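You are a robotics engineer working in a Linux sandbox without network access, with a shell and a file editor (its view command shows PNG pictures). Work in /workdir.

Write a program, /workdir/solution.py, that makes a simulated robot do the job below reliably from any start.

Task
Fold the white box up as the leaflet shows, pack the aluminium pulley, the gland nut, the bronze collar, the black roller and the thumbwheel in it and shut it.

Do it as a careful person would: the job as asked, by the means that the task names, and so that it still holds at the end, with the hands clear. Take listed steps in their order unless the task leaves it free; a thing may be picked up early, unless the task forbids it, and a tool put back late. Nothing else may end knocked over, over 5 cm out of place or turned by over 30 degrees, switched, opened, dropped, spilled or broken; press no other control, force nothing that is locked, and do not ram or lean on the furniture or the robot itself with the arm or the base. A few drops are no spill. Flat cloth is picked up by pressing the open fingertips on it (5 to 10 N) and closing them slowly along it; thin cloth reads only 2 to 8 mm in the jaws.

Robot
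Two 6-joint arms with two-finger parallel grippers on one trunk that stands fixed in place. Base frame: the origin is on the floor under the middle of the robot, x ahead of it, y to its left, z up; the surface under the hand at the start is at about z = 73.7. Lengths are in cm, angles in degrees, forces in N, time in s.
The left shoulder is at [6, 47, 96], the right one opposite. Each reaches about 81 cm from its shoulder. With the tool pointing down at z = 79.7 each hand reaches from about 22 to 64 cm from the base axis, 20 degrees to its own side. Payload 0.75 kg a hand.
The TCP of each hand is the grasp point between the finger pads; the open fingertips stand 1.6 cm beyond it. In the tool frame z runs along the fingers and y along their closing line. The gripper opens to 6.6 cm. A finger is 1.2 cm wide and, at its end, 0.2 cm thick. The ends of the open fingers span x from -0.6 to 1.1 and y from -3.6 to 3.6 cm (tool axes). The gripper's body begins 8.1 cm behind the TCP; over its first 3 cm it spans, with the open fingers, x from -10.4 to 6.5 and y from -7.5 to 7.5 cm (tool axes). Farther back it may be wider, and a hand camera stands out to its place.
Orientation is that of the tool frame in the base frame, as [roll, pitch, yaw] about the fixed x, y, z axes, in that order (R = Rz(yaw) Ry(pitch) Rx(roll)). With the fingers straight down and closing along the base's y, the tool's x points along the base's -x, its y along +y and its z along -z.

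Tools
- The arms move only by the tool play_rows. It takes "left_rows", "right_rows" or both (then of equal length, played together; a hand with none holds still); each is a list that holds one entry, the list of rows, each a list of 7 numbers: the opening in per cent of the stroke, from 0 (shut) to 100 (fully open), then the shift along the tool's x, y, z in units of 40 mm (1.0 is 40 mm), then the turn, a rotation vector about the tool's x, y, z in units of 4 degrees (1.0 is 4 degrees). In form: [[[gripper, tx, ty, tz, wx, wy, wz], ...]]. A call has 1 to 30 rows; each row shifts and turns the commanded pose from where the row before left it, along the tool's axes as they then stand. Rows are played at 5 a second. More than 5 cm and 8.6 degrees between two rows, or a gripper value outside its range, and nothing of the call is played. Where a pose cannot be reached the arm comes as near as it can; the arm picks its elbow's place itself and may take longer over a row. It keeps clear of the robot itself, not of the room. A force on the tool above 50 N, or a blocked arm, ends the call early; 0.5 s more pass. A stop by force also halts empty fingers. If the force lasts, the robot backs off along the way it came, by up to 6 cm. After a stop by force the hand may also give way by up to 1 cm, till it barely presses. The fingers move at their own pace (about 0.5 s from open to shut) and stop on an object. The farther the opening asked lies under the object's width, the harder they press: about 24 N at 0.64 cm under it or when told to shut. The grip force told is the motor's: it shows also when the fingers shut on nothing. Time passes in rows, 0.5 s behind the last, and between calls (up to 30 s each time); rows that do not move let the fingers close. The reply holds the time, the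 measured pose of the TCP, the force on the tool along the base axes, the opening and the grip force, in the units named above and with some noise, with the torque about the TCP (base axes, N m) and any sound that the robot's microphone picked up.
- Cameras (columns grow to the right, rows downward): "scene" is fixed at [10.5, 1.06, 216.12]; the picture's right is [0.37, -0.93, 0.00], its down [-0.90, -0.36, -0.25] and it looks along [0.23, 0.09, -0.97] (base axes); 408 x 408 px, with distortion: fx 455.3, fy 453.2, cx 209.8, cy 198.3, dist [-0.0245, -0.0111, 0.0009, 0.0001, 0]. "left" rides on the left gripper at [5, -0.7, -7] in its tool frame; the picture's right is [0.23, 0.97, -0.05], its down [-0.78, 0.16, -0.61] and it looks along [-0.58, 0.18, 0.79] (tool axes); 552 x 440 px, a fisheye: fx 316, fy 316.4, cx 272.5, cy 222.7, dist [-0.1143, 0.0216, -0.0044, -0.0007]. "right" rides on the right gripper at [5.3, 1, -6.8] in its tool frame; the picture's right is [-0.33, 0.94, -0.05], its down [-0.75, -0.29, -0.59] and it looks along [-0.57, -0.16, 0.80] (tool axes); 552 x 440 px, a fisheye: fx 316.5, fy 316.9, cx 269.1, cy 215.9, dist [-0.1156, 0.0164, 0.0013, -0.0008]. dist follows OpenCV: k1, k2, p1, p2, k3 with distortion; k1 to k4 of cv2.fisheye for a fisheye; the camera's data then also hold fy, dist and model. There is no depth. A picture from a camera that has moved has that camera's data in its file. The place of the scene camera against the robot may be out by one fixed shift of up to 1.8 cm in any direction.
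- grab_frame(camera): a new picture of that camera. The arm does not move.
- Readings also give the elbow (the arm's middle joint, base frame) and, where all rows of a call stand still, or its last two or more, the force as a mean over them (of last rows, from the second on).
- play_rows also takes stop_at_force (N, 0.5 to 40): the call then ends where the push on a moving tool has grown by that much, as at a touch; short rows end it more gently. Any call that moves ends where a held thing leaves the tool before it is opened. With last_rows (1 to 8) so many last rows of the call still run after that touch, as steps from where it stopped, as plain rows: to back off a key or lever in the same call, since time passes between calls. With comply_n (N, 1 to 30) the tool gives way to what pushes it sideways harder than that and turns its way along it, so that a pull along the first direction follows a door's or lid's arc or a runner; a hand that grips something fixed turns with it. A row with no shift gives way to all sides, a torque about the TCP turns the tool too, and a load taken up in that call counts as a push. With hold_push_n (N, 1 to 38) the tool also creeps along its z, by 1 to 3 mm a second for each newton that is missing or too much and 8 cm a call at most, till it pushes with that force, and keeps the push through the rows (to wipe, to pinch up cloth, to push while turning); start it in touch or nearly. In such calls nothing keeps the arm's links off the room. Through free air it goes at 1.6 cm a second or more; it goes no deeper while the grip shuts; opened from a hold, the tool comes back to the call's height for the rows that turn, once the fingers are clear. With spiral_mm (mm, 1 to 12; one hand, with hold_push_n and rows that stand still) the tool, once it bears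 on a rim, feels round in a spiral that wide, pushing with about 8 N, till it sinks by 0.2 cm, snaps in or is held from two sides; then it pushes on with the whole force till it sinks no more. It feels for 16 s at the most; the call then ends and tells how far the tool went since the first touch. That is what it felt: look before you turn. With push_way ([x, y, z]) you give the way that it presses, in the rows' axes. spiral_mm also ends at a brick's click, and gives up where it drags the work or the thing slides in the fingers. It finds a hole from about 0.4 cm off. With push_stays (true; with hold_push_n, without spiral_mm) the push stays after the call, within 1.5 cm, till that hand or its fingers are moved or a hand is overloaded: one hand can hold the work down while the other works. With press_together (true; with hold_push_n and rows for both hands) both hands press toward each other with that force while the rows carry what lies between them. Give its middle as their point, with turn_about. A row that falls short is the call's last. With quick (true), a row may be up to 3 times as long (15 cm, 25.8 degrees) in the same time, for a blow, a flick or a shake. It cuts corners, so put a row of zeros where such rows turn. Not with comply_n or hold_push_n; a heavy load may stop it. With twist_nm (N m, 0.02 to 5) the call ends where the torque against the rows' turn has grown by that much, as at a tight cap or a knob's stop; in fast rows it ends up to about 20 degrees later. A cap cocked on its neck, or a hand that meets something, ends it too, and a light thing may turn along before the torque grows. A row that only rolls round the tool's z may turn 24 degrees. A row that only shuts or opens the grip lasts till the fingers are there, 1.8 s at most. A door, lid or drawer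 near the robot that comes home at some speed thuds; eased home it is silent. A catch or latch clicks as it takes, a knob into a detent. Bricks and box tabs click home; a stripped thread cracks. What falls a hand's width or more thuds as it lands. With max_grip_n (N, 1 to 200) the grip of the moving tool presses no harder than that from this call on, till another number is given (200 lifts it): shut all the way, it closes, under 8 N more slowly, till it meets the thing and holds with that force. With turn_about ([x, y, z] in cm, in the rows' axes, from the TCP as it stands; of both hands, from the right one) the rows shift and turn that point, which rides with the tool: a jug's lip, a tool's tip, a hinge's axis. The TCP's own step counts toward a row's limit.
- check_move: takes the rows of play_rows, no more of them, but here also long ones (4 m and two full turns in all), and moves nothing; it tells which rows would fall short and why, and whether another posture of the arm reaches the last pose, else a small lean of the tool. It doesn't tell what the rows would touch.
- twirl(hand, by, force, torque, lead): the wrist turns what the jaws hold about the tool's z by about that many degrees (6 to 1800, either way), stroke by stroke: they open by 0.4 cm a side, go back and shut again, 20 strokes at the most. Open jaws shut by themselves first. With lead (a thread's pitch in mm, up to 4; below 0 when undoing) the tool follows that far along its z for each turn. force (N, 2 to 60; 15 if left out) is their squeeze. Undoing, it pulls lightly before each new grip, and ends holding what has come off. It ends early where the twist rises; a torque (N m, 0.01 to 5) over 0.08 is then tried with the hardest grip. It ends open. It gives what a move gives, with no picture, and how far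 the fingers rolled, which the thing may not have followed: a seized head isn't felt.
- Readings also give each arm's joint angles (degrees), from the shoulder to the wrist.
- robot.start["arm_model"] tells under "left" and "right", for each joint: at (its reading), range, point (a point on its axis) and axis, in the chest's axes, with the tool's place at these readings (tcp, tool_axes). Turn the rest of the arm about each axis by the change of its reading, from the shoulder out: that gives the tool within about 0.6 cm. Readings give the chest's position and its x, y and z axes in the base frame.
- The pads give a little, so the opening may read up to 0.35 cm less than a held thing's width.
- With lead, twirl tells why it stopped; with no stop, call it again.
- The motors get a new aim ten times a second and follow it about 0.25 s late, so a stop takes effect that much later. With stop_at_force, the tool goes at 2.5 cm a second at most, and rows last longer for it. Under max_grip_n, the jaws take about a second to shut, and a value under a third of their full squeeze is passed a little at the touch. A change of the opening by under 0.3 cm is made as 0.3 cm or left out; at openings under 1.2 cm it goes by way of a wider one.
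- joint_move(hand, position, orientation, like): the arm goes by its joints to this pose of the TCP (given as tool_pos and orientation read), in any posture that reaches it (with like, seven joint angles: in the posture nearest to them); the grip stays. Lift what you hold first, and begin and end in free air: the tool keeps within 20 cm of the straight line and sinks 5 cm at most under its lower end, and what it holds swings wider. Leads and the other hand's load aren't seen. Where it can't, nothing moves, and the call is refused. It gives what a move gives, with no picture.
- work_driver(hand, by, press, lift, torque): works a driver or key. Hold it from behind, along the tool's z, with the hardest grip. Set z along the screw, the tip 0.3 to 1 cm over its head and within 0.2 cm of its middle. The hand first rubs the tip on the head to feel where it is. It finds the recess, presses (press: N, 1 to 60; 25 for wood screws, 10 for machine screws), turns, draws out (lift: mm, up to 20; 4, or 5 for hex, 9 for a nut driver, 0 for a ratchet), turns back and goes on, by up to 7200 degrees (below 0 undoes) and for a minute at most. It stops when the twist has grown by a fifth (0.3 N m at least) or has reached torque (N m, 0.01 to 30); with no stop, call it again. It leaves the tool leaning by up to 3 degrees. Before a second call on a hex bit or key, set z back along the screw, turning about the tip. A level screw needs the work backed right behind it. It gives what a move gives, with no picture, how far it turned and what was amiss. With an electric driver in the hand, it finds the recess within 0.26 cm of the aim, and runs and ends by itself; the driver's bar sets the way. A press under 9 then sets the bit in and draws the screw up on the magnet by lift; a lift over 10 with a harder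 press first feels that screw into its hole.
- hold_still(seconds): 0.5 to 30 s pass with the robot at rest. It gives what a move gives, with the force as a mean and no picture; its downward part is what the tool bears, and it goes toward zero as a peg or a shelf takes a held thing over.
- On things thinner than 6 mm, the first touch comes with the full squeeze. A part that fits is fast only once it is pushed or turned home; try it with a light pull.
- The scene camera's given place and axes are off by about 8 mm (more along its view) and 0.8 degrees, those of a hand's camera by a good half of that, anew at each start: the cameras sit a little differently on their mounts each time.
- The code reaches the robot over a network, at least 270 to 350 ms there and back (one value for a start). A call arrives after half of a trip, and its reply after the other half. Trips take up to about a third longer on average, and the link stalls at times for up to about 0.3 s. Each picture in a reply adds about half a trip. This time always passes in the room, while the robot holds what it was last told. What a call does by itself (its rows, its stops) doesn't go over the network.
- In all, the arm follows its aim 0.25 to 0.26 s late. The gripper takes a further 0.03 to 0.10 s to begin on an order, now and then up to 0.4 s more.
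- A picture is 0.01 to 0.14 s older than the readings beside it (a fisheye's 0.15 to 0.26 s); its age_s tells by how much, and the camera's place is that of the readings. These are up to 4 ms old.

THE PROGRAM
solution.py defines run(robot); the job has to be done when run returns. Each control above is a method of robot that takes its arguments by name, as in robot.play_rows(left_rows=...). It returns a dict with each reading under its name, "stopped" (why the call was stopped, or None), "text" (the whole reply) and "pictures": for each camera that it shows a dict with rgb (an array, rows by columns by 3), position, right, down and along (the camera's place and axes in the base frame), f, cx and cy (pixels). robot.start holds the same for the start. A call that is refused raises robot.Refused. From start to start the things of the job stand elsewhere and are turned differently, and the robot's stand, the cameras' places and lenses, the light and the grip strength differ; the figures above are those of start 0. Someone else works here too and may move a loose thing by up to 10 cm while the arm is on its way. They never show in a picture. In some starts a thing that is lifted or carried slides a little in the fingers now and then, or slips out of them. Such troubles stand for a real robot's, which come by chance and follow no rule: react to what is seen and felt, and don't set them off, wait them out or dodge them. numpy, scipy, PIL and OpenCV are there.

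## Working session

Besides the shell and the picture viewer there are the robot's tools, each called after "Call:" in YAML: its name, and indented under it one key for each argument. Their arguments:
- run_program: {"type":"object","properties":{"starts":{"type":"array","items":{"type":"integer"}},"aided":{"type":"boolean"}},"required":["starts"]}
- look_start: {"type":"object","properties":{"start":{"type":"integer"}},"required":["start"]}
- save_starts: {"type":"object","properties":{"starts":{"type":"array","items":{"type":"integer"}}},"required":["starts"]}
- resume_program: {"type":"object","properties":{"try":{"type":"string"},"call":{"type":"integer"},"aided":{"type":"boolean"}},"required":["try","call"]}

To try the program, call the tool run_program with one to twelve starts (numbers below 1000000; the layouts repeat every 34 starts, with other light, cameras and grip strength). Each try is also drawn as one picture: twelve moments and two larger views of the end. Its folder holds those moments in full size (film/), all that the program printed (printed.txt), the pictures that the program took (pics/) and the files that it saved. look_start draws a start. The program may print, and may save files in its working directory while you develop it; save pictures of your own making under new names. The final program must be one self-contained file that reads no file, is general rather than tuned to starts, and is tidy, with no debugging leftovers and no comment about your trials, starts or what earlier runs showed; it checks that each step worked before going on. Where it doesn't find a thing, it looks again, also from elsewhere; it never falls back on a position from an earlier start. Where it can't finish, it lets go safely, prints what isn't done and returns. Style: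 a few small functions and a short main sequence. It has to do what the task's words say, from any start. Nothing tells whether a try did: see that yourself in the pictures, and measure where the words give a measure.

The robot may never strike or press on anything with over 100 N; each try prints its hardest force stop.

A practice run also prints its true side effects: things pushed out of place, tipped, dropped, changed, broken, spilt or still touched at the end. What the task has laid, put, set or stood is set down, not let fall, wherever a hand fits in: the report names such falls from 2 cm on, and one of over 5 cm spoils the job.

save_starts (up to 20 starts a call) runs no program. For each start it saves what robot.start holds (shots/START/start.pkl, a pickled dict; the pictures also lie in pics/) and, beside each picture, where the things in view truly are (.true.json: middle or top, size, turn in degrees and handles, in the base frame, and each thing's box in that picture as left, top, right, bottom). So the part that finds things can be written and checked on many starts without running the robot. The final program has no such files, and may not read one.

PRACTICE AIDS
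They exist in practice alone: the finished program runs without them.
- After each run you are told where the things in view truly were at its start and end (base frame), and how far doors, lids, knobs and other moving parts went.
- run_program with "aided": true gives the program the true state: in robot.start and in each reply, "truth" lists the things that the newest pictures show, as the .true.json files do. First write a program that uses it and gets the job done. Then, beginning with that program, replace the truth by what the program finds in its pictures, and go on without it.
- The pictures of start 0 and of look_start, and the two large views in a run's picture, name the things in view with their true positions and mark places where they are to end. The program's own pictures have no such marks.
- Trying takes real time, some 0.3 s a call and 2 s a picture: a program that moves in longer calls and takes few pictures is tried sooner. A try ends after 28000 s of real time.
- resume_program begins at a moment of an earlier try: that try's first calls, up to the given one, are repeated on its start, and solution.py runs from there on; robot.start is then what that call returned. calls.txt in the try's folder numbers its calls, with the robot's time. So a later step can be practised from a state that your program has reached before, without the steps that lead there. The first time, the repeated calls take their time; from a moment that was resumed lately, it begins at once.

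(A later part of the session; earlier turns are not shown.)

```bash
cd /workdir && wc -l src/*.py && cat src/1arm.py
```

```text
  271 src/1arm.py
   92 src/2box.py
  315 src/3see.py
  194 src/4job.py
  370 src/5fold.py
  183 src/6pack.py
 1425 total
import contextlib
import copy
import functools
from collections import namedtuple

import cv2
import numpy as np
from scipy.optimize import least_squares
from scipy.spatial.distance import cdist
from scipy.spatial.transform import Rotation as Rot

X, Y, Z = np.eye(3)
SIDE = {'left': 1.0, 'right': -1.0}
OTHER = {'left': 'right', 'right': 'left'}
SHOULDER = {hand: np.array([6, 47 * s, 96]) for hand, s in SIDE.items()}
UPPER_ARM, FOREARM, WRIST_TO_TCP = np.array([5.955, 0.0, 30.0]), 30.0, 19.97
TIP = np.array([0.27, 0.0, 1.58])
TOOL_AXES = np.array([[0, 0, 1.0], [0, 1, 0], [-1, 0, 0]])
JOINT_RANGE = np.radians([[-170, 170], [-100, 67], [20, 174], [-170, 170], [8, 122], [-171, 171]])
STIFFNESS = np.array([80.0, 350, 280, 65, 120, 20])
FRICTION = np.radians([0.25, 0.2, 0.45, 0.08, 0.15, 0.3])
LOAD_FRICTION = np.radians([0, 0.072, 0, 0, 0, 0])


def unit(v):
    return np.asarray(v, float) / np.linalg.norm(v)


def sind(a):
    return np.sin(np.radians(a))


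def cosd(a):
    return np.cos(np.radians(a))


def turn(axis, angle):
    """Rotation matrix about a unit axis by an angle in radians."""
    k = np.array([[0, -axis[2], axis[1]], [axis[2], 0, -axis[0]], [-axis[1], axis[0], 0]])
    return np.eye(3) + np.sin(angle) * k + (1 - np.cos(angle)) * k @ k


def rotvec(R):
    return Rot.from_matrix(R).as_rotvec()


def rotmat(v):
    return Rot.from_rotvec(v).as_matrix()


def frame(z, x):
    """Tool orientation with the fingers along z and the camera's side toward x."""
    z = unit(z)
    x = unit(x - z * np.dot(x, z))
    return np.column_stack([x, np.cross(z, x), z])


def chain(hand, q):
    """Joint axes, points on them, fingertip position and tool orientation."""
    s = -SIDE[hand]
    waist = turn(Z, s * q[0])
    shoulder = SHOULDER[hand]
    elbow = shoulder + waist @ turn(Y, q[1]) @ UPPER_ARM
    fore = waist @ turn(Y, q[1] + q[2] - np.pi / 2) @ turn(X, s * q[3])
    wrist = elbow + fore[:, 0] * FOREARM
    R = fore @ turn(Y, q[4]) @ turn(X, s * q[5]) @ TOOL_AXES
    axes = np.array([s * Z, waist[:, 1], waist[:, 1], s * fore[:, 0], fore[:, 1], s * R[:, 2]])
    return axes, np.array([shoulder, shoulder, elbow, wrist, wrist, wrist]), wrist + R @ (WRIST_TO_TCP * Z + TIP), R


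def wrist_from_shoulder(hand, tip, R):
    return tip - R @ (WRIST_TO_TCP * Z + TIP) - SHOULDER[hand]


def solve_joints(hand, tip, R):
    """Joint angles that put the fingertips at a pose, or point the stretched arm at it."""
    s, w = -SIDE[hand], wrist_from_shoulder(hand, tip, R)
    upper, bend = np.linalg.norm(UPPER_ARM), np.arctan2(UPPER_ARM[0], UPPER_ARM[2])
    d = np.clip(np.linalg.norm(w), 1, upper + FOREARM - 0.01)
    lift = np.arccos((upper ** 2 + d ** 2 - FOREARM ** 2) / (2 * upper * d))
    elbow = np.pi - np.arccos((upper ** 2 + FOREARM ** 2 - d ** 2) / (2 * upper * FOREARM))
    arm = [s * np.arctan2(w[1], w[0]), np.arccos(unit(w)[2]) - lift - bend, elbow + bend]
    M = (turn(Z, s * arm[0]) @ turn(Y, arm[1] + arm[2] - np.pi / 2)).T @ R @ TOOL_AXES.T
    return np.array(arm + [s * np.arctan2(M[1, 0], -M[2, 0]), np.arccos(np.clip(M[0, 0], -1, 1)),
                           s * np.arctan2(M[0, 1], M[0, 2])])


def gravity_torque(hand, q):
    axes, points, tip, R = chain(hand, q)
    shoulder, elbow, wrist = points[1:4]
    torque = np.zeros(6)
    for joints, mass, place in ((2, 0.79, 0.31 * shoulder + 0.69 * elbow), (3, 0.73, 0.38 * elbow + 0.62 * wrist),
                                (6, 0.72, tip + R @ [-1.9, 0, -12.0])):
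        torque[:joints] += np.sum(axes * np.cross(place - points, -0.0981 * mass * Z), axis=1)[:joints]
    return torque


class Arm:
    """One arm: its readings, its commanded pose and its calibration."""

    def __init__(self, hand, reading):
        self.hand = hand
        self.adjust(np.zeros(11))
        self.lean, self.push, self.grip = np.zeros(6), np.zeros(3), 100.0
        self.read(reading)
        self.command = chain(hand, self.q)[2:]
        self.aim = self.q.copy()
        self.goal = self.pose()

    def adjust(self, errors):
        """Set the joints' offsets and the base's tilt and shift, each in units of its usual size."""
        self.offset = errors[:6] * np.radians([0.6, 0.5, 0.5, 2.5, 2, 2.5])
        self.tilt = rotmat(np.radians([*errors[6:8], 0]) * 0.25)
        self.shift = errors[8:] * 0.3 + SHOULDER[self.hand] - self.tilt @ SHOULDER[self.hand]

    def read(self, reading):
        h = self.hand
        q = np.radians(np.delete(reading[h + '_joint angles'], 2))
        seen = Rot.from_euler('xyz', reading[h + '_orientation'], degrees=True).as_matrix()
        axes, points, tip, R = chain(h, q)
        A = np.vstack([np.cross(axes, tip - points).T * 0.06, axes.T, np.eye(6)])
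        b = np.r_[(reading[h + '_tool_pos'] + seen @ TIP - tip) * 0.06, rotvec(seen @ R.T), np.zeros(6)]
        self.q = q + np.linalg.lstsq(A, b, rcond=None)[0]
        self.width, self.force = reading[h + '_width'], np.array(reading[h + '_ft_force'])

    def pose(self, q=None):
        tip, R = chain(self.hand, (self.q if q is None else q) + self.offset)[2:]
        return self.tilt @ tip + self.shift, self.tilt @ R

    def ideal(self, tip, R, **_):
        return self.hand, (tip - self.shift) @ self.tilt, self.tilt.T @ R

    def joints_for(self, tip, R):
        q = solve_joints(*self.ideal(tip, R)) - self.offset
        if np.any(q < JOINT_RANGE[:, 0]) or np.any(q > JOINT_RANGE[:, 1]):
            raise Stuck(f'the {self.hand} hand cannot reach {np.round(tip, 1)}')
        return q

    def slack(self, path):
        """How much reach and joint travel is left along a path, in cm (four degrees count as one)."""
        q = np.unwrap([solve_joints(*self.ideal(**to)) - self.offset for to in path], axis=0)
        q -= 2 * np.pi * np.round(q.mean(axis=0) / (2 * np.pi))
        reach = max(np.linalg.norm(wrist_from_shoulder(*self.ideal(**to))) for to in path)
        travel = np.minimum(q.min(axis=0) - JOINT_RANGE[:, 0], JOINT_RANGE[:, 1] - q.max(axis=0))
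        return np.r_[59.3 - reach, np.degrees(travel) / 4]

    def give(self, way):
        """How far the tips yield along a direction, in cm for each newton."""
        axes, points, tip, _ = chain(self.hand, self.q)
        return np.sum((np.cross(axes, tip - points) @ way) ** 2 / STIFFNESS) / 100

    def rows_to(self, tip, R, grip, push):
        """Rows that bring the true fingertips to a pose, allowing for sag, friction and a wanted push."""
        q = self.joints_for(tip, R)
        self.lean = np.clip(self.lean + (q - self.aim) / np.radians(0.06), -1, 1)
        self.aim, self.goal, self.grip, self.push = q, (tip, R), grip, push
        axes, points = chain(self.hand, q)[:2]
        weight = gravity_torque(self.hand, q)
        q = q + (np.cross(axes, tip - points) @ push / 100 - weight) / STIFFNESS
        q = q + self.lean * (FRICTION + LOAD_FRICTION * np.abs(weight))
        (p0, R0), (p1, R1) = self.command, chain(self.hand, q)[2:]
        self.command = p1, R1
        shift, spin = p1 - R1 @ TIP - p0 + R0 @ TIP, rotvec(R0.T @ R1)
        n = int(max(np.linalg.norm(shift) / 4.8, np.linalg.norm(spin) / np.radians(8.4))) + 1
        return [[float(v) for v in (grip, *(shift @ R0 @ rotmat(spin * i / n) / n / 4), *(np.degrees(spin) / n / 4))]
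                for i in range(n)]


class Stuck(Exception):
    """A step cannot be carried out."""


class Hands:
    def __init__(self, robot):
        self.robot = robot
        self.arm = {h: Arm(h, robot.start) for h in SIDE}
        self.reply, self.clicks = robot.start, 0

    def take(self, reply):
        self.reply = reply
        self.clicks += str(reply.get('heard')).count('click')
        for arm in self.arm.values():
            arm.read(reply)
        dev_reply(self, reply)  # dev

    def go(self, hand, to):
        """Swing by the joints through free air to a waypoint."""
        arm = self.arm[hand]
        aim = arm.joints_for(to['tip'], to['R'])
        q = aim - gravity_torque(hand, aim) / STIFFNESS
        tip, R = chain(hand, q)[2:]
        for _ in range(4):
            try:
                reply = self.robot.joint_move(hand=hand, position=(tip - R @ TIP).tolist(),
                                              orientation=Rot.from_matrix(R).as_euler('xyz', degrees=True).tolist(),
                                              like=np.insert(np.degrees(q), 2, 0).tolist())
                break
            except self.robot.Refused:
                continue
        else:
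            raise Stuck(f'the {hand} arm finds no way to {np.round(tip, 1)}')
        arm.lean = np.sign(aim - arm.aim)
        arm.command, arm.aim, arm.goal, arm.push = (tip, R), aim, (to['tip'], to['R']), 0 * Z
        self.take(reply)

    def park(self, hand):
        rest = np.array([28, 44 * SIDE[hand], 104.0])
        if np.any(self.arm[hand].goal[0] != rest):
            self.go(hand, dict(tip=rest, R=frame(-Z, -X)))

    def play(self, paths, step=2.5, wait=0):
        """Run each hand through its waypoints (dicts of tip, R, grip, push), both hands in step."""
        rows = {h: [] for h in paths}
        for points in zip(*paths.values()):
            legs, n = {}, 1
            for h, to in zip(paths, points):
                arm = self.arm[h]
                p, R = arm.goal
                shift, spin = to.get('tip', p) - p, rotvec(R.T @ to.get('R', R))
                legs[h] = p, shift, R, spin, to.get('grip', arm.grip), arm.push, to.get('push', arm.push) - arm.push
                n = max(n, np.linalg.norm(shift) / step, np.linalg.norm(spin) / np.radians(7), np.linalg.norm(legs[h][-1]) / 4)
            for t in np.linspace(0, 1, int(np.ceil(n)) + 1)[1:]:
                for h, (p, shift, R, spin, grip, push, more) in legs.items():
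                    rows[h] += self.arm[h].rows_to(p + t * shift, R @ rotmat(t * spin), grip, push + t * more)
                for h in rows:
                    rows[h] += [[rows[h][-1][0]] + [0.0] * 6] * (max(map(len, rows.values())) - len(rows[h]))
        for h in rows:
            rows[h] += [[rows[h][-1][0]] + [0.0] * 6] * wait
        for i in range(0, max(map(len, rows.values())), 30):
            self.take(self.robot.play_rows(**{h + '_rows': [rows[h][i:i + 30]] for h in rows}))
            if self.reply['stopped']:
                raise Stuck(self.reply['stopped'])

    def move(self, hand, step=2.5, wait=0, **to):
        self.play({hand: [to]}, step, wait)

    def follow(self, hand, path, step=1.5):
        """Play a path. A waypoint may name a pause in seconds; shut fingers have to hold something then."""
        ends = sorted({i + 1 for i, to in enumerate(path) if 'pause' in to} | {len(path)})
        for start, end in zip([0] + ends, ends):
            last = path[end - 1]
            self.play({hand: path[start:end]}, step, wait=round(5 * last.get('pause', 0)))
            if 'pause' in last and last['grip'] == 0 and self.arm[hand].width < 0.1:
                raise Stuck(f'the {hand} hand holds nothing')

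    def run_path(self, hand, path, step=2.5):
        self.go(hand, path[0])
        self.follow(hand, path, step)

    def open(self, hand):
        """Open the fingers and let the arm come to rest."""
        self.arm[hand].grip = 100
        self.take(self.robot.play_rows(**{hand + '_rows': [[[100] + [0] * 6] * 3]}))

    def let_go(self, *which):
        tips = {hand: self.arm[hand].pose()[0] for hand in which}
        self.play({hand: [dict(push=0 * Z, tip=tip), dict(tip=tip + 10 * Z)] for hand, tip in tips.items()})

    def retreat(self):
        """Open both hands where they are, draw them back and park them."""
        for hand, arm in sorted(self.arm.items(), key=lambda item: -item[1].push[2]):
            tip, R = arm.pose()
            if tip[2] < 100:
                if arm.width < 3:
                    self.open(hand)
                for way in (4 * Z + 2 * unit(SHOULDER[hand] - tip) - 5 * R[:, 2], 8 * Z, 8 * Z + 4 * unit(tip - SHOULDER[hand])):
                    with contextlib.suppress(Stuck):
                        self.go(hand, dict(tip=tip + way, R=R))
                        break
            with contextlib.suppress(Stuck):
                self.park(hand)
```

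```bash
cd /workdir && cat src/5fold.py
```

```text
CREASE_MOMENT = 1.5
WALL_TOP = np.array([0, -8.15, 5.1])


def at_rest(angle):
    """Where a crease comes to rest after it was folded this far."""
    return max(0.0, 0.59 * (angle - 11.5))


def against_holder(job, hand, path):
    """One hand follows a path while the other pushes back; the box goes where the holding hand goes."""
    holder = job.hands.arm[OTHER[hand]]
    before = holder.pose()[0]
    job.hands.play({hand: path, holder.hand: [dict(push=holder.push * Z - to['push'] * [0.8, 0.8, 0]) for to in path]})
    job.box.middle[:2] += (holder.pose()[0] - before)[:2]


class Arc:
    """The way of one fingertip round a crease that lies on the table."""

    def __init__(self, box, hand, name, along, reach, lean, tilt=0, depth=1.1, slant=0):
        self.box, self.hand, self.reach, self.lean, self.tilt, self.depth = box, hand, reach, lean, tilt, depth
        _, crease, self.out, outline = PANELS[name]
        self.side = toward_box(box, hand) if self.out[0] else X
        self.hinge = np.array([*crease, 0]) + along * np.abs(self.side)
        self.moment, self.slant = CREASE_MOMENT * np.ptp(np.array(outline) @ self.side[:2]), slant * self.side

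    def radial(self, angle):
        return self.out * cosd(angle) + Z * sind(angle)

    def at(self, angle, beyond=0.0, up=0.0, push=0 * Z):
        z = -cosd(self.tilt) * self.radial(90 - self.lean) + sind(self.tilt) * self.side
        point = self.hinge + (self.reach + beyond) * self.radial(angle) + up * Z
        return waypoint(self.box, point, z, -self.side, finger=self.out, push=push)

    def behind(self, angle, force=0.0):
        """The fingertip on the panel's outer face, pushing it round."""
        return self.at(angle, np.interp(angle, [0, 50], [-0.3 - 0.2 * self.depth, -self.depth]), push=force * self.radial(angle + 90))

    def on_edge(self, angle, force, lift, beyond=0.0):
        """The fingertip pressed square against the panel's cut edge."""
        return self.at(angle, beyond, -0.12, lift * self.radial(angle + 90) - force * (self.radial(angle) + self.slant))

    def onto_edge(self, force):
        """Down to the table just off the flat panel, and in against its edge."""
        return [self.at(0, 0.5, 9), self.at(0, 0.5, 0.3), self.on_edge(0, 0, -5, 0.5), self.on_edge(0, 3, -2.5, 0.2),
                self.on_edge(0, force, -2.5)]

    def outline(self, angle):
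        return [self.at(0, 0.5, 10), self.at(0, 1.3)] + [self.behind(a) for a in np.linspace(0, angle, 4)[1:]]


def grips(box):
    """Ways to take hold of the box: by an upright side or, while it is flat, by two opposite edges between both hands."""
    def pinch(hand, side, tilt):
        way = toward_box(box, hand)
        return {hand: [waypoint(box, [*PANELS[side][1], z] - 4 * way, leaning(way, tilt), -way, grip)
                       for z, grip in [(12, 100)] + [(3, 100)] * 3 + [(3, 0)] * 3]}

    def squeeze(x, front, back, tilt):
        ends = Arc(box, box.front_hand, 'front wall', x, front, 12, tilt), Arc(box, box.lid_hand, 'back wall', x, back, 12, tilt)
        return {arc.hand: arc.onto_edge(7) + [arc.at(0, 0, 0.4, -6 * arc.out)] for arc in ends}
    hands = [box.front_hand] if box.fold['lid'] > 5 else [box.front_hand, box.lid_hand]
    sides = [side for side in ('near side', 'far side') if box.fold[side] > 70]
    return ([pinch(hand, side, tilt) for tilt in (15, 33, 45) for hand in hands for side in sides]
            or [squeeze(*edges, tilt) for edges in ((0, 10.7, 24.65), (13.4, 5.55, 5.4), (-13.4, 5.55, 5.4)) for tilt in (0, 20)])


def slide_box(job, place):
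    """Slide the box to a place, or as far toward it as any grip has room."""
    def rooms(way):
        return np.minimum.accumulate([np.min([job.room(*work) for work in paths.items()], initial=2) for paths in way])
    boxes = [job.box.moved(p) for p in np.linspace(job.box.place(), place, 6)]
    way = max(zip(*map(grips, boxes)), key=lambda way: (np.sum(rooms(way) > 0), rooms(way)[-1]))
    log('   grip room', rooms(way), list(way[0]))  # dev
    way = way[:max(2, np.sum(rooms(way) > 0))]
    for hand, path in way[0].items():
        job.hands.go(hand, path[0])
    job.hands.play(way[0])
    job.hands.play({hand: [paths[hand][-1] for paths in way] for hand in way[0]}, step=1)
    job.box = boxes[len(way) - 1]
    job.hands.play({hand: path[::-1] for hand, path in way[-1].items()})


def lift_edge(job, arc, force, top):
    """Press a pad against a flat panel's edge and carry the edge up until the crease has taken a set."""
    arm, lift = job.hands.arm[arc.hand], 0.8 * arc.moment / arc.reach
    against_holder(job, arc.hand, arc.onto_edge(0)[:3])
    arc.hinge[2] += np.clip(arm.pose()[0][2] - arm.goal[0][2], -0.5, 0.1)
    against_holder(job, arc.hand, arc.onto_edge(0.55 * force)[3:])
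    against_holder(job, arc.hand, [arc.on_edge(0, force, -2.5)])
    against_holder(job, arc.hand, [arc.on_edge(a, force, lift * min(a / 10, 1)) for a in np.linspace(0, top, 10)]
                   + [arc.at(top, 0.2), arc.at(top, 1.3), arc.at(top / 2, 1.3)])


def push_round(job, hand, pose, angles, force):
    """Follow pose(angle, force) through the angles, adding force wherever the fingertip lags."""
    arm, most = job.hands.arm[hand], 2 * force + 12
    for i, (a, b) in enumerate(zip(angles + angles[-1:] * 4, angles[1:] + angles[-1:] * 4)):
        against_holder(job, hand, [pose(t, force) for t in np.linspace(a, b, int((b - a) / 8) + 2)[1:]])
        way = pose(b, 1)['push']
        lag = (pose(b, 0)['tip'] - arm.pose()[0]) @ way
        if i >= len(angles) - 2 and lag < 0.3:
            break
        force = np.clip(force + 0.9 * lag / arm.give(way), 0, most)
    return force


def fold_over(job, arc, angle):
    """Get under a raised edge and fold the panel over by an angle."""
    low, rest = 15 / arc.reach, at_rest(angle)
    job.hands.play({arc.hand: [arc.at(low, 1.3), arc.behind(low)]})
    angles = [*np.linspace(low, 0.85 * angle, 5), angle]
    force = push_round(job, arc.hand, arc.behind, angles, arc.moment / (arc.reach - arc.depth))
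    back = rest - 60 / arc.reach
    against_holder(job, arc.hand, [arc.behind(a, force * max(0, a - rest) / (angle - rest))
                                   for a in np.linspace(angle, back, 9)] + [arc.at(back, 1.5), arc.at(back, 1.5, 4)])
    return force


def side_arc(box, name):
    return Arc(box, box.front_hand, name, along=-3, reach=5.12, lean=12, tilt=32 if name == 'far side' else 16)


def side_path(box, name):
    return side_arc(box, name).outline(162)


def raise_side(job, name, attempt):
    arc = side_arc(job.box, name)
    if job.box.fold[name] < 35:
        lift_edge(job, arc, 18 + 2.5 * attempt, 42)
    if fold_over(job, arc, 162) < 6:
        raise Stuck(f'the {name} has not come up')


def on_panel(box, name, point, z, x, grip, fold):
    """A waypoint, given in the flat blank's axes, that rides on a panel."""
    p, z, x = box.at(box.folded(name, np.array(point) + np.array([0 * X, z, x]), **fold))
    return dict(tip=p, R=frame(z - p, x - p), grip=grip, push=0 * Z)


def roll_path(at, first, top, rest, pause):
    """Shut the fingers on a panel, roll it round its crease, keep it there a while and let it go at rest."""
    path = [at(first, 0) | dict(pause=0.6)] + [at(a, 0) for a in np.linspace(first, top, 12)[1:]]
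    path += [at(top, 0) | dict(pause=pause)] + [at(a, 0) for a in np.linspace(top, rest, 6)[1:]]
    return path + [at(rest, 50) | dict(pause=0.4), at(rest, 50, 6.5)]


def ear_path(box, name):
    side, (x, _), out, _ = PANELS[name]
    s, now = np.sign(x), box.fold[name]

    def at(angle, grip, up=0.0):
        return on_panel(box, name, (13.5 + up) * s * X + 11.6 * out, -s * X, s * out, grip, {name: angle, side: 88.5})
    first = max(now, 0)
    bent = first + 0.6 * (now - first)
    take = [to | dict(R=at(first, 0)['R']) for to in (at(bent, 100, 7), at(bent, 100), at((bent + first) / 2, 60))]
    return take + roll_path(at, first, 163, 86, 0)


def front_arcs(box):
    return Arc(box, box.front_hand, 'wall top', 0, 5.6, 20), Arc(box, box.front_hand, 'front wall', 0, 10.4, 35, depth=2.8)


def roll_pose(box, angle, force):
    """The inner finger on the inner wall, at an angle from the upright round the place where the wall's top will be."""
    radius = np.interp(angle, [-115, -90, -65, -35, 0, 105, 132, 152], [6.6, 3.9, 2.3, 1.5, 1.3, 1.3, 2.85, 4.85])
    way = np.interp(angle, [-115, -65, 0, 56, 73, 132, 152], [35, 75, 105, 153, 188, 202, 220])
    z = leaning(Y, np.interp(angle, [90, 150], [35, 0]))
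    return waypoint(box, WALL_TOP - radius * leaning(-Y, angle), z, -X, 55, finger=Y, push=-force * leaning(-Y, way))


def latch_pose(box, z, grip, force=0.0, down=0.0):
    """The fingers astride the double wall."""
    return waypoint(box, [0, -7.8, z], -Z, -X, grip, push=-force * Y - down * Z)


def front_path(box, _):
    top, wall = front_arcs(box)
    return top.outline(50) + wall.outline(90) + [roll_pose(box, a, 0) for a in (-115, 0, 105, 152)] + [latch_pose(box, 9, 100)]


def roll_wall_top(job):
    """Work the fingertip round the wall's narrow top, with more force wherever it makes little headway."""
    box, hand = job.box, job.box.front_hand
    force, angle = 8, -90
    for _ in range(15):
        tip, R = job.hands.arm[hand].pose()
        _, y, z = box.local(tip + 1.8 * R[:, 1] * np.sign(R[:, 1] @ box.axes() @ Y)) - WALL_TOP
        before, angle = angle, np.degrees(np.arctan2(y, z))
        if angle > 105:
            return
        force = min(force + 3.5 * (angle - before < 10), 30)
        against_holder(job, hand, [roll_pose(box, angle + 8, force)])


def stand_front_wall(job, attempt):
    """Raise the front wall till the inner wall hangs over the ears, with the inner finger on it."""
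    box, hand = job.box, job.box.front_hand
    (top, wall), roll = front_arcs(box), functools.partial(roll_pose, box)
    if sum(box.fold[name] for name in FRONT) > 120:
        outer = Arc(box, hand, 'front wall', 0, 5.1, 35, depth=1.6)
        job.hands.play({hand: [outer.at(15, 5, 9), outer.at(15, 5), outer.behind(35)]})
        force = push_round(job, hand, outer.behind, [35, 65, 86], 2)
        return job.hands.play({hand: [waypoint(box, [0, -8.4, 3.5], leaning(Y, 35), -X, g, -Y, force * Y) for g in (85, 70, 55, 55)]})
    if box.fold['front wall'] < 25:
        lift_edge(job, top, 20 + attempt, 50)
        fold_over(job, wall, 90)
    first, away = roll(-115, 0), box.axes() @ -Y
    job.hands.play({hand: [dict(first, tip=first['tip'] + 4.5 * away + up * Z) for up in (9, 0)] + [first]})
    push_round(job, hand, roll, [-115, 0], 5)
    roll_wall_top(job)


def latch_inner_wall(job):
    """Squeeze and push the inner wall's foot along the floor; then, with the grip eased, draw its tabs down into their slots."""
    box, hand = job.box, job.box.front_hand
    arm = job.hands.arm[hand]
    for force in (8, 16, 22, 25, 25, 25):
        against_holder(job, hand, [latch_pose(box, 1.4, 0, force, -0.2 * force)] * 5)
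        if arm.width < 0.4:
            raise Stuck('the front wall has not come up')
        if arm.width < 1:
            break
    against_holder(job, hand, [latch_pose(box, 1.4, 0, 14)] + [latch_pose(box, 1.4, 19, 14, 3)] * 4)
    for z, force, down in ((1.1, 14, 9), (0.8, 13, 10), (0.5, 10, 9)):
        against_holder(job, hand, [latch_pose(box, z, 19, force, down)] * 3)
    against_holder(job, hand, [latch_pose(box, 0.5, 19), *[latch_pose(box, 0.6, 100)] * 4, latch_pose(box, 9, 100)])


def close_front(job, _, attempt):
    clicks = job.hands.clicks
    if clicks and job.box.fold['front wall'] > 78:
        return
    stand_front_wall(job, attempt)
    push_round(job, job.box.front_hand, functools.partial(roll_pose, job.box), [115, 132, 141, 146, 149, 152], 11)
    latch_inner_wall(job)
    if job.hands.clicks == clicks:
        raise Stuck('the tabs of the inner wall have not clicked home')


def flap_pose(box, wall, lid, flap, grip=0, back=0.0, inside=0.0):
    return on_panel(box, 'flap', [0, 30.4 + back, inside], -Y, -X, grip, {'back wall': wall, 'lid': lid, 'flap': flap})


def lid_arc(box):
    """The lid is lifted by the slanting end of a wing, since its flap would buckle."""
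    return Arc(box, box.lid_hand, 'lid', 12.2, 13.86, 25, slant=0.34)


def back_wall_path(box):
    """Get under the flap's raised edge, lift the lid, take it by the flap and pull the back wall up with it."""
    arc = Arc(box, box.lid_hand, 'lid', 0, 19.54, 25)
    path = [arc.at(0, 1.3, 16), arc.at(1.5, 1.3)]
    path += [arc.at(a, np.interp(a, [1.5, 8, 25, 55], [-0.5, -1.4, -1.5, -2.4])) for a in (1.5, 8, 16, 25, 35, 45, 55, 65)]
    path += [flap_pose(box, 0, 65, 8, g, inside=0.031 * g) for g in (100, 80, 60, 40, 20)]
    path += [flap_pose(box, 0, 65, 8) | dict(pause=0.6)]
    up = [flap_pose(box, b, np.interp(b, [0, 70], [65, 16]), 0) for b in np.linspace(10, 86, 8)]
    path += [to | dict(push=-7 * to['R'][:, 2]) for to in up]
    path += [path[-1] | dict(pause=4)] + [flap_pose(box, b, 18, 0) for b in (70, 54)]
    return path + [flap_pose(box, 54, 18, 0, 70) | dict(pause=0.6), flap_pose(box, 54, 18, 0, 70, 6)]


def lid_path(box, _):
    return lid_arc(box).outline(60) + back_wall_path(box)


def raise_lid(job, _, attempt):
    arc = lid_arc(job.box)
    if job.box.folded('flap', 32.8 * Y)[2] < 6:
        lift_edge(job, arc, 13 + 2 * attempt, 60)
    job.hands.follow(arc.hand, [arc.at(0, 7, 16)] + back_wall_path(job.box))


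def wing_path(box, name):
    out, now = PANELS[name][2], max(box.fold[name], 0)

    def at(angle, grip, up=0.0):
        return on_panel(box, name, 13 * out + (25.3 + up) * Y, -Y * cosd(27) - out * sind(27), -out, grip, {name: angle})
    wide = 100 if now < 45 else 60
    return [at(now, wide, 6), at(now, wide)] + roll_path(at, now, 158, 88, 5)


def flap_path(box, name):
    """The lid is dipped toward the end of the roll, to give the wrist room."""
    wall, lid, now, rest = box.fold['back wall'], box.fold['lid'], max(box.fold[name], 0), 73

    def at(angle, grip, back=0.0):
        return flap_pose(box, np.interp(angle, [rest, 130], [wall, 10]), np.interp(angle, [rest, 130], [lid, 8]), angle, grip, back)
    return [at(now, 100, 7), at(now, 100)] + roll_path(at, now, 130, rest, 6)


def wrench_pose(box, lid, force=0.0):
    """The lower finger on the back wall, the upper one on the lid, which is folded by an angle."""
    low = np.array([0, 8.3, 4.0])
    way, out = -Y * sind(lid) + Z * cosd(lid), Y * cosd(lid) + Z * sind(lid)
    start = np.array([0, 8.15, 5.11]) + 0.15 * out - low
    across = unit(start + way * (np.sqrt(6.6 ** 2 - (start @ out) ** 2) - start @ way))
    return waypoint(box, low + 3.3 * across, np.cross(X, across), -X, push=-force * out)


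def front_pose(box, y, z, force=0.0):
    """The leading corners of both fingertips at a place before the box."""
    return waypoint(box, [0, y - 0.49, z - 0.85], leaning(Y, 60), -Y, push=force * Y)


def tuck_pose(box, lid, flap, force=0.0):
    _, y, z = box.folded('flap', np.array([0, 30.8, -0.15]), **{'back wall': 90, 'lid': lid, 'flap': flap})
    return front_pose(box, y, z, force)


def stop_path(box, _):
    return [front_pose(box, -12, 12), front_pose(box, -11, 4.3), front_pose(box, -8.3, 4.3)]


def sweep_path(box, _):
    """In under the lid from behind, which stands it and the back wall up, and on round the lid's crease."""
    path = [waypoint(box, [0, y, z], -Y * cosd(a) - Z * sind(a), -X, g) for y, z, a, g in
            ((33, 18, 25, 0), (33, 7.5, 12, 0), (20, 8, 12, 0), (14, 8.5, 16, 0), (11, 8, 20, 40), (9.5, 7, 22, 100))]
    return path + [wrench_pose(box, 35, 3), wrench_pose(box, 90)]


def shut_lid(job, name, _):
    hands, box = job.hands, job.box
    back, front = box.lid_hand, box.front_hand
    hands.follow(back, sweep_path(box, name)[:-1])
    force = push_round(job, back, functools.partial(wrench_pose, box), [35, 50, 64], 4)
    hands.play({front: [front_pose(box, -12, 4.3), front_pose(box, -12, 9), tuck_pose(box, 64, 50)]})
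    for lid, flap, push in ((64, 75, 0), (64, 95, 3), (64, 112, 6), (71, 106, 5), (78, 99, 4), (78, 99, 4)):
        hands.play({back: [wrench_pose(box, lid, force)], front: [tuck_pose(box, lid, flap, push)]}, step=0.5)
    hands.play({back: [wrench_pose(box, 83, force + 2)]})
    hands.play({front: [front_pose(box, -11, 7)]})
    hands.play({back: [wrench_pose(box, 90, force), wrench_pose(box, 90, 10)]}, wait=20)
    hands.let_go(back)


# A step of the leaflet. The hand at the lid's end (or else the front's) goes to the start of path(box, name) and does
# work(job, name, attempt), or just follows the path, while the other one has followed hold(box, hand). The folds then
# come to rest as in result.
Step = namedtuple('Step', 'name at_lid hold path work result')


def pressing(x, y):
    return functools.partial(hold_path, spot=(x, y))


FRONT = ('front wall', 'wall top', 'inner wall')
FOLDS = [
    *[Step(f'{end} side', False, pressing(x, -2.5), side_path, raise_side,
           {f'{end} side': 90, f'{end} front ear': -40, f'{end} back ear': -40}) for end, x in (('far', -5), ('near', 5))],
    *[Step(ear, 'back' in ear, pressing(0, -16 if 'back' in ear else 16), ear_path, None, {ear: 85})
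      for ear in ('near front ear', 'near back ear', 'far back ear', 'far front ear')],
    Step('front wall', False, pressing(0, 5), front_path, close_front, dict.fromkeys(FRONT, 90)),
    Step('back wall', True, pressing(0, -2.5), lid_path, raise_lid, {'back wall': 35, 'lid': 22}),
    *[Step(wing, True, pressing(0, -2.5), wing_path, None, {wing: 90}) for wing in ('far wing', 'near wing')],
    Step('flap', True, pressing(0, -2.5), flap_path, None, {'flap': 75}),
]
SHUT = Step('lid', True, stop_path, sweep_path, shut_lid, {'back wall': 89, 'lid': 92})


def worker(step, box):
    return box.lid_hand if step.at_lid else box.front_hand


def step_paths(step, box):
    hand = worker(step, box)
    return {hand: step.path(box, step.name), OTHER[hand]: step.hold(box, OTHER[hand])[1:]}
```

```bash
cd /workdir && cat src/2box.py src/4job.py
```

```text
def mirrored(half):
    return half + [(-x, y) for x, y in half[::-1]]


def rim(corners, step=3):
    """Points round a polygon, at most a step apart."""
    return np.concatenate([np.linspace(a, b, int(np.linalg.norm(b - a) / step) + 1, endpoint=False)
                           for a, b in zip(np.array(corners), np.roll(corners, -1, axis=0))])


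# The blank in cm from the middle of its floor, x away from the robot and y toward the lid.
# Each panel: its parent, a point on its crease, the way from the crease outward, its outline.
PANELS = {
    'floor': (None, None, None, mirrored([(10.15, -8.15), (10.15, 8.15)])),
    'front wall': ('floor', (0, -8.15), -Y, mirrored([(10.3, -13.25), (10.3, -8.15)])),
    'wall top': ('front wall', (0, -13.25), -Y, mirrored([(10.0, -13.93), (10.0, -13.25)])),
    'inner wall': ('wall top', (0, -13.93), -Y, mirrored(
        [(4.0, -18.85), (4.1, -19.1), (7.3, -19.1), (7.4, -18.85), (9.7, -18.85), (9.95, -13.93)])),
    'back wall': ('floor', (0, 8.15), Y, mirrored([(10.15, 8.15), (10.15, 13.26)])),
    'lid': ('back wall', (0, 13.26), Y, mirrored([(9.8, 13.26), (9.8, 28.58)])),
    'flap': ('lid', (0, 28.58), Y, mirrored([(9.2, 28.58), (8.2, 32.8)])),
}
for name, s in (('near', -1), ('far', 1)):
    PANELS[name + ' side'] = ('floor', (10.15 * s, 0), s * X, [
        (s * x, y) for x, y in [(10.15, -7.83), (15.27, -7.83), (15.27, 7.83), (10.15, 7.83)]])
    PANELS[name + ' front ear'] = (name + ' side', (12.7 * s, -7.83), -Y, [
        (s * x, y) for x, y in [(10.4, -13.7), (14.1, -13.7), (15.1, -11.9), (15.1, -7.83), (10.4, -7.83)]])
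    PANELS[name + ' back ear'] = (name + ' side', (12.7 * s, 7.83), Y, [
        (s * x, y) for x, y in [(10.4, 7.83), (15.1, 7.83), (15.1, 11.8), (14.1, 13.55), (10.4, 13.55)]])
    PANELS[name + ' wing'] = ('lid', (9.7 * s, 22.3), s * X, [
        (s * x, y) for x, y in [(9.7, 13.7), (11.5, 14.6), (13, 16.25), (14.1, 18.55), (14.1, 26.3), (9.7, 27.8)]])
OUTLINE = mirrored([
    (4.0, -18.85), (4.1, -19.1), (7.3, -19.1), (7.4, -18.85), (9.7, -18.85), (9.95, -13.7), (14.1, -13.7), (15.1, -11.9),
    (15.1, -7.83), (15.27, -7.83), (15.27, 7.83), (15.1, 7.83), (15.1, 11.8), (14.1, 13.55), (9.7, 13.55), (11.5, 14.6),
    (13, 16.25), (14.1, 18.55), (14.1, 26.3), (9.7, 27.8), (9.7, 28.58), (9.2, 28.58), (8.2, 32.8)])
HALF_CARD = 0.15
RIMS = {name: rim([(x, y, 0) for x, y in panel[3]]) for name, panel in PANELS.items()}
CUTS = {name: points[cdist(points[:, :2], rim(OUTLINE, 0.1)).min(axis=1) < 0.1] for name in PANELS for points in [rim(RIMS[name], 0.7)]}


class Box:
    """Where the blank lies and how far each of its creases is folded, in degrees."""

    def __init__(self, middle, yaw):
        self.middle, self.yaw = np.array(middle, float), yaw
        self.way = 1.0 if np.cos(yaw) > 0 else -1.0
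        self.lid_hand, self.front_hand = list(SIDE)[::int(self.way)]
        self.fold = {name: 0.0 for name in PANELS}

    def axes(self):
        return turn(Z, self.yaw) * [self.way, 1, 1]

    def at(self, point):
        return self.middle + np.asarray(point) @ self.axes().T

    def local(self, point):
        return (point - self.middle) @ self.axes()

    def holds(self, point):
        return np.all(np.abs(self.local(point)[:2]) < [9.5, 7.2])

    def folded(self, name, flat, **fold):
        """Points of a panel, given as they lie in the flat blank, in the floor's axes."""
        parent, crease, out, _ = PANELS[name]
        if parent is None:
            return np.asarray(flat, float)
        crease, angle = np.array([*crease, 0]), np.radians(fold.get(name, self.fold[name]))
        return self.folded(parent, crease + (flat - crease) @ turn((out[1], -out[0], 0), angle).T, **fold)

    def faces(self):
        """For each panel: points round its rim, and its normal."""
        for name, rim in RIMS.items():
            points = self.at(self.folded(name, np.r_[rim, [rim[0] + Z]]))
            yield points[:-1], points[-1] - points[0]

    def points(self):
        return np.concatenate([points for points, _ in self.faces()])

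    def cuts(self):
        """Points along the card's cut edges."""
        return self.at(np.concatenate([self.folded(name, points) for name, points in CUTS.items()]))

    def place(self):
        return np.array([*self.middle[:2], self.yaw])

    def moved(self, place, fold=()):
        """The same box at another place (x, y, yaw), with some folds changed."""
        box = copy.copy(self)
        box.middle, box.yaw, box.fold = np.array([*place[:2], self.middle[2]]), place[2], self.fold | dict(fold)
        return box


# Balls (middle in tool axes from the fingertips, radius) that cover the open gripper and its cameras.
HAND = np.array([(x, s * y, z, r) for x, y, z, r in [(0, 3.4, -0.5, 0.5), (-0.1, 3.8, -2, 0.9), (-0.3, 4.2, -4, 1.3),
                                                     (-0.5, 5.2, -8, 2.2), (0, 5.4, -11.2, 2.2)] for s in (1, -1)]
                + [(4.8, 0, -9.2, 1.8), (-8, 0, -11.8, 3), (-4, 0, -13.5, 3), (0, 0, -15, 4), (0, 0, -21.5, 4.5)])
# First views of the table: the fingertips' x and y, and how far the fingers lean ahead and inward.
SURVEY = [(28, 46, -3, 0), (42, 44, 15, 0), (40, 18, 28, 10), (33, 15, 6, 12), (29, 14, -8, 8)]


def balls(path):
    return np.concatenate([to['tip'] + HAND[:, :3] @ to['R'].T for to in path]), np.tile(HAND[:, 3], len(path))


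def gap(these, those):
    """The least distance between two sets of balls."""
    return (cdist(these[0], those[0]) - np.reshape(these[1], (-1, 1)) - those[1]).min()


def leaning(way, tilt):
    return way * sind(tilt) - Z * cosd(tilt)


def outward(hand, point):
    return unit((point - SHOULDER[hand]) * [1, 1, 0])


def nearer_hand(point):
    return 'left' if point[1] > 0 else 'right'


class Job:
    """The hands, and what their cameras have found of the box, the parts, the table and the leaflet."""

    def __init__(self, robot):
        self.robot, self.hands, self.done = robot, Hands(robot), set()
        self.camera = {hand: Camera(arm, self.picture(hand)) for hand, arm in self.hands.arm.items()}

    def picture(self, hand):
        return self.robot.grab_frame(camera=hand)['pictures'][hand]

    def snap(self, hand, to):
        self.hands.go(hand, to)
        self.hands.open(hand)
        return self.camera[hand].view(self.picture(hand))

    def room(self, hand, path):
        """What a path has left, in cm, from each of the arm's limits, from the leaflet and from the robot's stand."""
        points, radii = balls(path)
        stand = ((points - [STAND_EDGE, 0, STAND_TOP]) @ np.array([X, unit([0.15, 0, 1])]).T).max(axis=1)
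        return [*self.hands.arm[hand].slack(path), (self.leaflet.gap(points) - radii).min(), (stand - radii).min()]

    def survey_views(self, shift=0):
        views = {}
        for hand, s in SIDE.items():
            self.hands.park(OTHER[hand])
            views[hand] = [self.snap(hand, dict(tip=np.array([x, s * (y + shift), 106.0]), R=frame([sind(ahead), -s * sind(inward), -1], -X)))
                           for x, y, ahead, inward in SURVEY]
            self.hands.park(hand)
        return views

    def close_poses(self, hand, count=6):
        """Poses that look at the blank from close by, with the arm's joints as different as they can be."""
        chance, arm, camera, poses = np.random.default_rng(0), self.hands.arm[hand], self.camera[hand], []
        for x, y, swing, tilt, roll in chance.uniform([-4, -5, -1, 5, -2.3], [4, 18, 1, 55, 2.3], (500, 5)):
            target = self.box.at([x, y, 0])
            way = turn(Z, swing) @ outward(hand, target)
            R = frame(leaning(way, tilt), -way) @ turn(Z, roll)
            to = dict(tip=target - R @ (28 * camera.aim + camera.mount.place), R=R)
            if to['tip'][2] > target[2] + 11 and min(self.room(hand, [to])) > 3 and self.leaflet.gap(to['tip'][None]) > 18:
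                poses.append((arm.joints_for(**to), to))
        chosen = poses[:1]
        while len(chosen) < min(count, len(poses)):
            chosen.append(max(poses, key=lambda pose: min(np.linalg.norm(pose[0] - q) for q, _ in chosen)))
        return [to for _, to in sorted(chosen, key=lambda pose: pose[0][5])]

    def study(self, views):
        for hand, own in views.items():
            if self.camera[hand].learn(own) < 0.7:
                raise Stuck(f'the {hand} camera does not show its fingers')
        return [self.camera[hand].read(view) for hand, own in views.items() for view in own]

    def survey(self, attempt):
        """Find everything on the table, and calibrate the arms against the flat blank."""
        taken, arms = self.survey_views(2 * attempt), self.hands.arm.values()
        views = self.study(taken)
        self.box = find_blank(views, 74)
        errors = calibrate(arms, views, self.box, np.zeros(22), (40, 30, 20, 12, 6, 3))
        self.leaflet = Leaflet(views, self.box)
        for hand in SIDE:
            taken[hand] = taken[hand] + [self.snap(hand, to) for to in self.close_poses(hand)]
            self.hands.park(hand)
        calibrate(arms, self.study(taken), self.box, errors, (30, 15, 8, 4, 3, 3))
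        self.leaflet, self.table = Leaflet(views, self.box), find_table(views, self.box)
        self.ground = self.box.middle[2] - HALF_CARD
        self.parts = find_parts(views, [48, 0, self.ground], (30, 62), 0.2)

    def lookout(self, hand, target, height):
        """The steepest view of a point from a height for which the hand has room."""
        camera, (tip, R) = self.camera[hand], self.hands.arm[OTHER[hand]].goal
        others = balls([dict(tip=tip, R=R)]), (self.box.points(), 0)

        def pose(tilt):
            R = frame(leaning(outward(hand, target), tilt), -X)
            sight = R @ camera.aim
            return dict(tip=target + sight * height / sight[2] - R @ camera.mount.place, R=R)
        return max(map(pose, range(0, 50, 5)),
                   key=lambda to: min(2, *self.room(hand, [to]), *[gap(balls([to]), other) - 4 for other in others]))

    def view_of(self, hand, target, height):
        return self.camera[hand].read(self.snap(hand, self.lookout(hand, target, height)))

    def view_of_box(self, hand):
        return self.view_of(hand, self.box.at([0, 12 if hand == self.box.lid_hand else -2, 0]), 41)

    def look(self, hoped=()):
        """Find the box again with both hands' cameras, and how far some folds have come that were hoped for."""
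        views = []
        for hand in SIDE:
            self.hands.park(OTHER[hand])
            views.append(self.view_of_box(hand))
            self.hands.park(hand)
        loose = [name for name in ('back wall', 'lid') if self.box.fold[name]]
        guesses = [{name: share * hoped[name] for name in hoped} for share in (1, 0.6, 0.3) if hoped] + [{}]
        fits = [track(views, self.leaflet, self.box.moved(self.box.place(), guess), loose, hoped) for guess in guesses]
        self.box = max(fits, key=lambda fit: fit[1])[0]

    def glance(self, hand):
        """Find the box again while the other hand holds it."""
        before = self.box.middle
        self.box = track([self.view_of_box(hand)], self.leaflet, self.box)[0]
        if np.linalg.norm(self.box.middle - before) > 1.5:
            raise Stuck('the box has moved')

    def find_part(self, name):
        """Look at a part from close by; if it is not where it was, look over the whole table."""
        for shift in (0, 5, 10):
            if name in self.parts:
                spot = self.parts.pop(name)
                self.hands.park(OTHER[nearer_hand(spot)])
                self.parts |= find_parts([self.view_of(nearer_hand(spot), spot, 27)], spot, (12, 12), 0.33)
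                if name in self.parts:
                    return self.parts[name]
            views = [self.camera[hand].read(view) for hand, own in self.survey_views(shift).items() for view in own]
            self.parts |= find_parts(views, [48, 0, self.ground], (30, 62), 0.2)
        raise Stuck(f'the {name} is not to be seen')


def best_place(job, box, plan, result):
    """The nearest place with room for the paths of plan(box) and for the box, before and after it is folded as in result."""
    shapes = box.local(np.array([box.points(), box.moved(box.place(), result).points()]))
    nearest = np.where(shapes[..., 2].max(axis=0) > 1, STAND_EDGE, STAND_EDGE - 6)

    def room(place):
        trial = box.moved(place)
        points = trial.at(shapes)
        return np.r_[np.ravel([job.room(*work) for work in plan(trial).items()]), job.leaflet.gap(points[0]).min(),
                     (points[..., 0] - nearest).min(), job.table.inside(trial.at([[-4, -6, 0], [-4, 8, 0]]))]

    def settle(first):
        def cramp(d):
            left = room(here + d * scale)
            return np.r_[np.minimum(left - 2.2, 0), 3 * np.minimum(left - 0.8, 0), 0.04 * d]
        place = here + least_squares(cramp, first, ftol=0.01, x_scale=5).x * scale
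        return place, room(place).min()
    here, scale = box.place(), np.array([1, 1, 0.05])
    best = here, room(here).min()
    for first in ([0, 0, 0], [0, -10, 6], [0, 10, -6], [0, -10, -6], [0, 10, 6]):
        if best[1] < 0.9:
            found = settle(first)
            best = found if found[1] > best[1] + 0.3 else best
    DEV['room'] = room(best[0])  # dev
    return best[0]


def toward_box(box, hand):
    return -Y if hand == box.lid_hand else Y


def waypoint(box, point, z, x, grip=100, finger=0 * X, push=0 * X):
    """Puts the lowest corner of the fingertips, or of the pad on the side `finger`, at a point of the box."""
    A = box.axes()
    R = frame(A @ z, A @ x)
    corner = -0.49 * np.clip(R[2, 0] * 5, -1, 1) * R[:, 0] + np.sign(R[:, 1] @ A @ finger) * 0.033 * grip * R[:, 1]
    return dict(tip=box.at(point) - corner, R=R, grip=grip, push=A @ push)


def hold_path(box, hand, spot, force=30):
    """Down from above until the fingertips press on a spot of the blank; steeper and wider between upright walls."""
    walled = box.fold['front wall'] > 45 and hand == box.front_hand
    distance = np.linalg.norm((box.at([*spot, 0]) - SHOULDER[hand])[:2])
    way, tilt = toward_box(box, hand), min(20 if walled else 38, np.interp(distance, [35, 54], [0, 38]))
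    return [waypoint(box, [*spot, z], leaning(way, tilt), -way, grip=100 if walled else 50, push=-f * Z)
            for z, f in ((10, 0), (0.7, 0), (HALF_CARD, force))]
```

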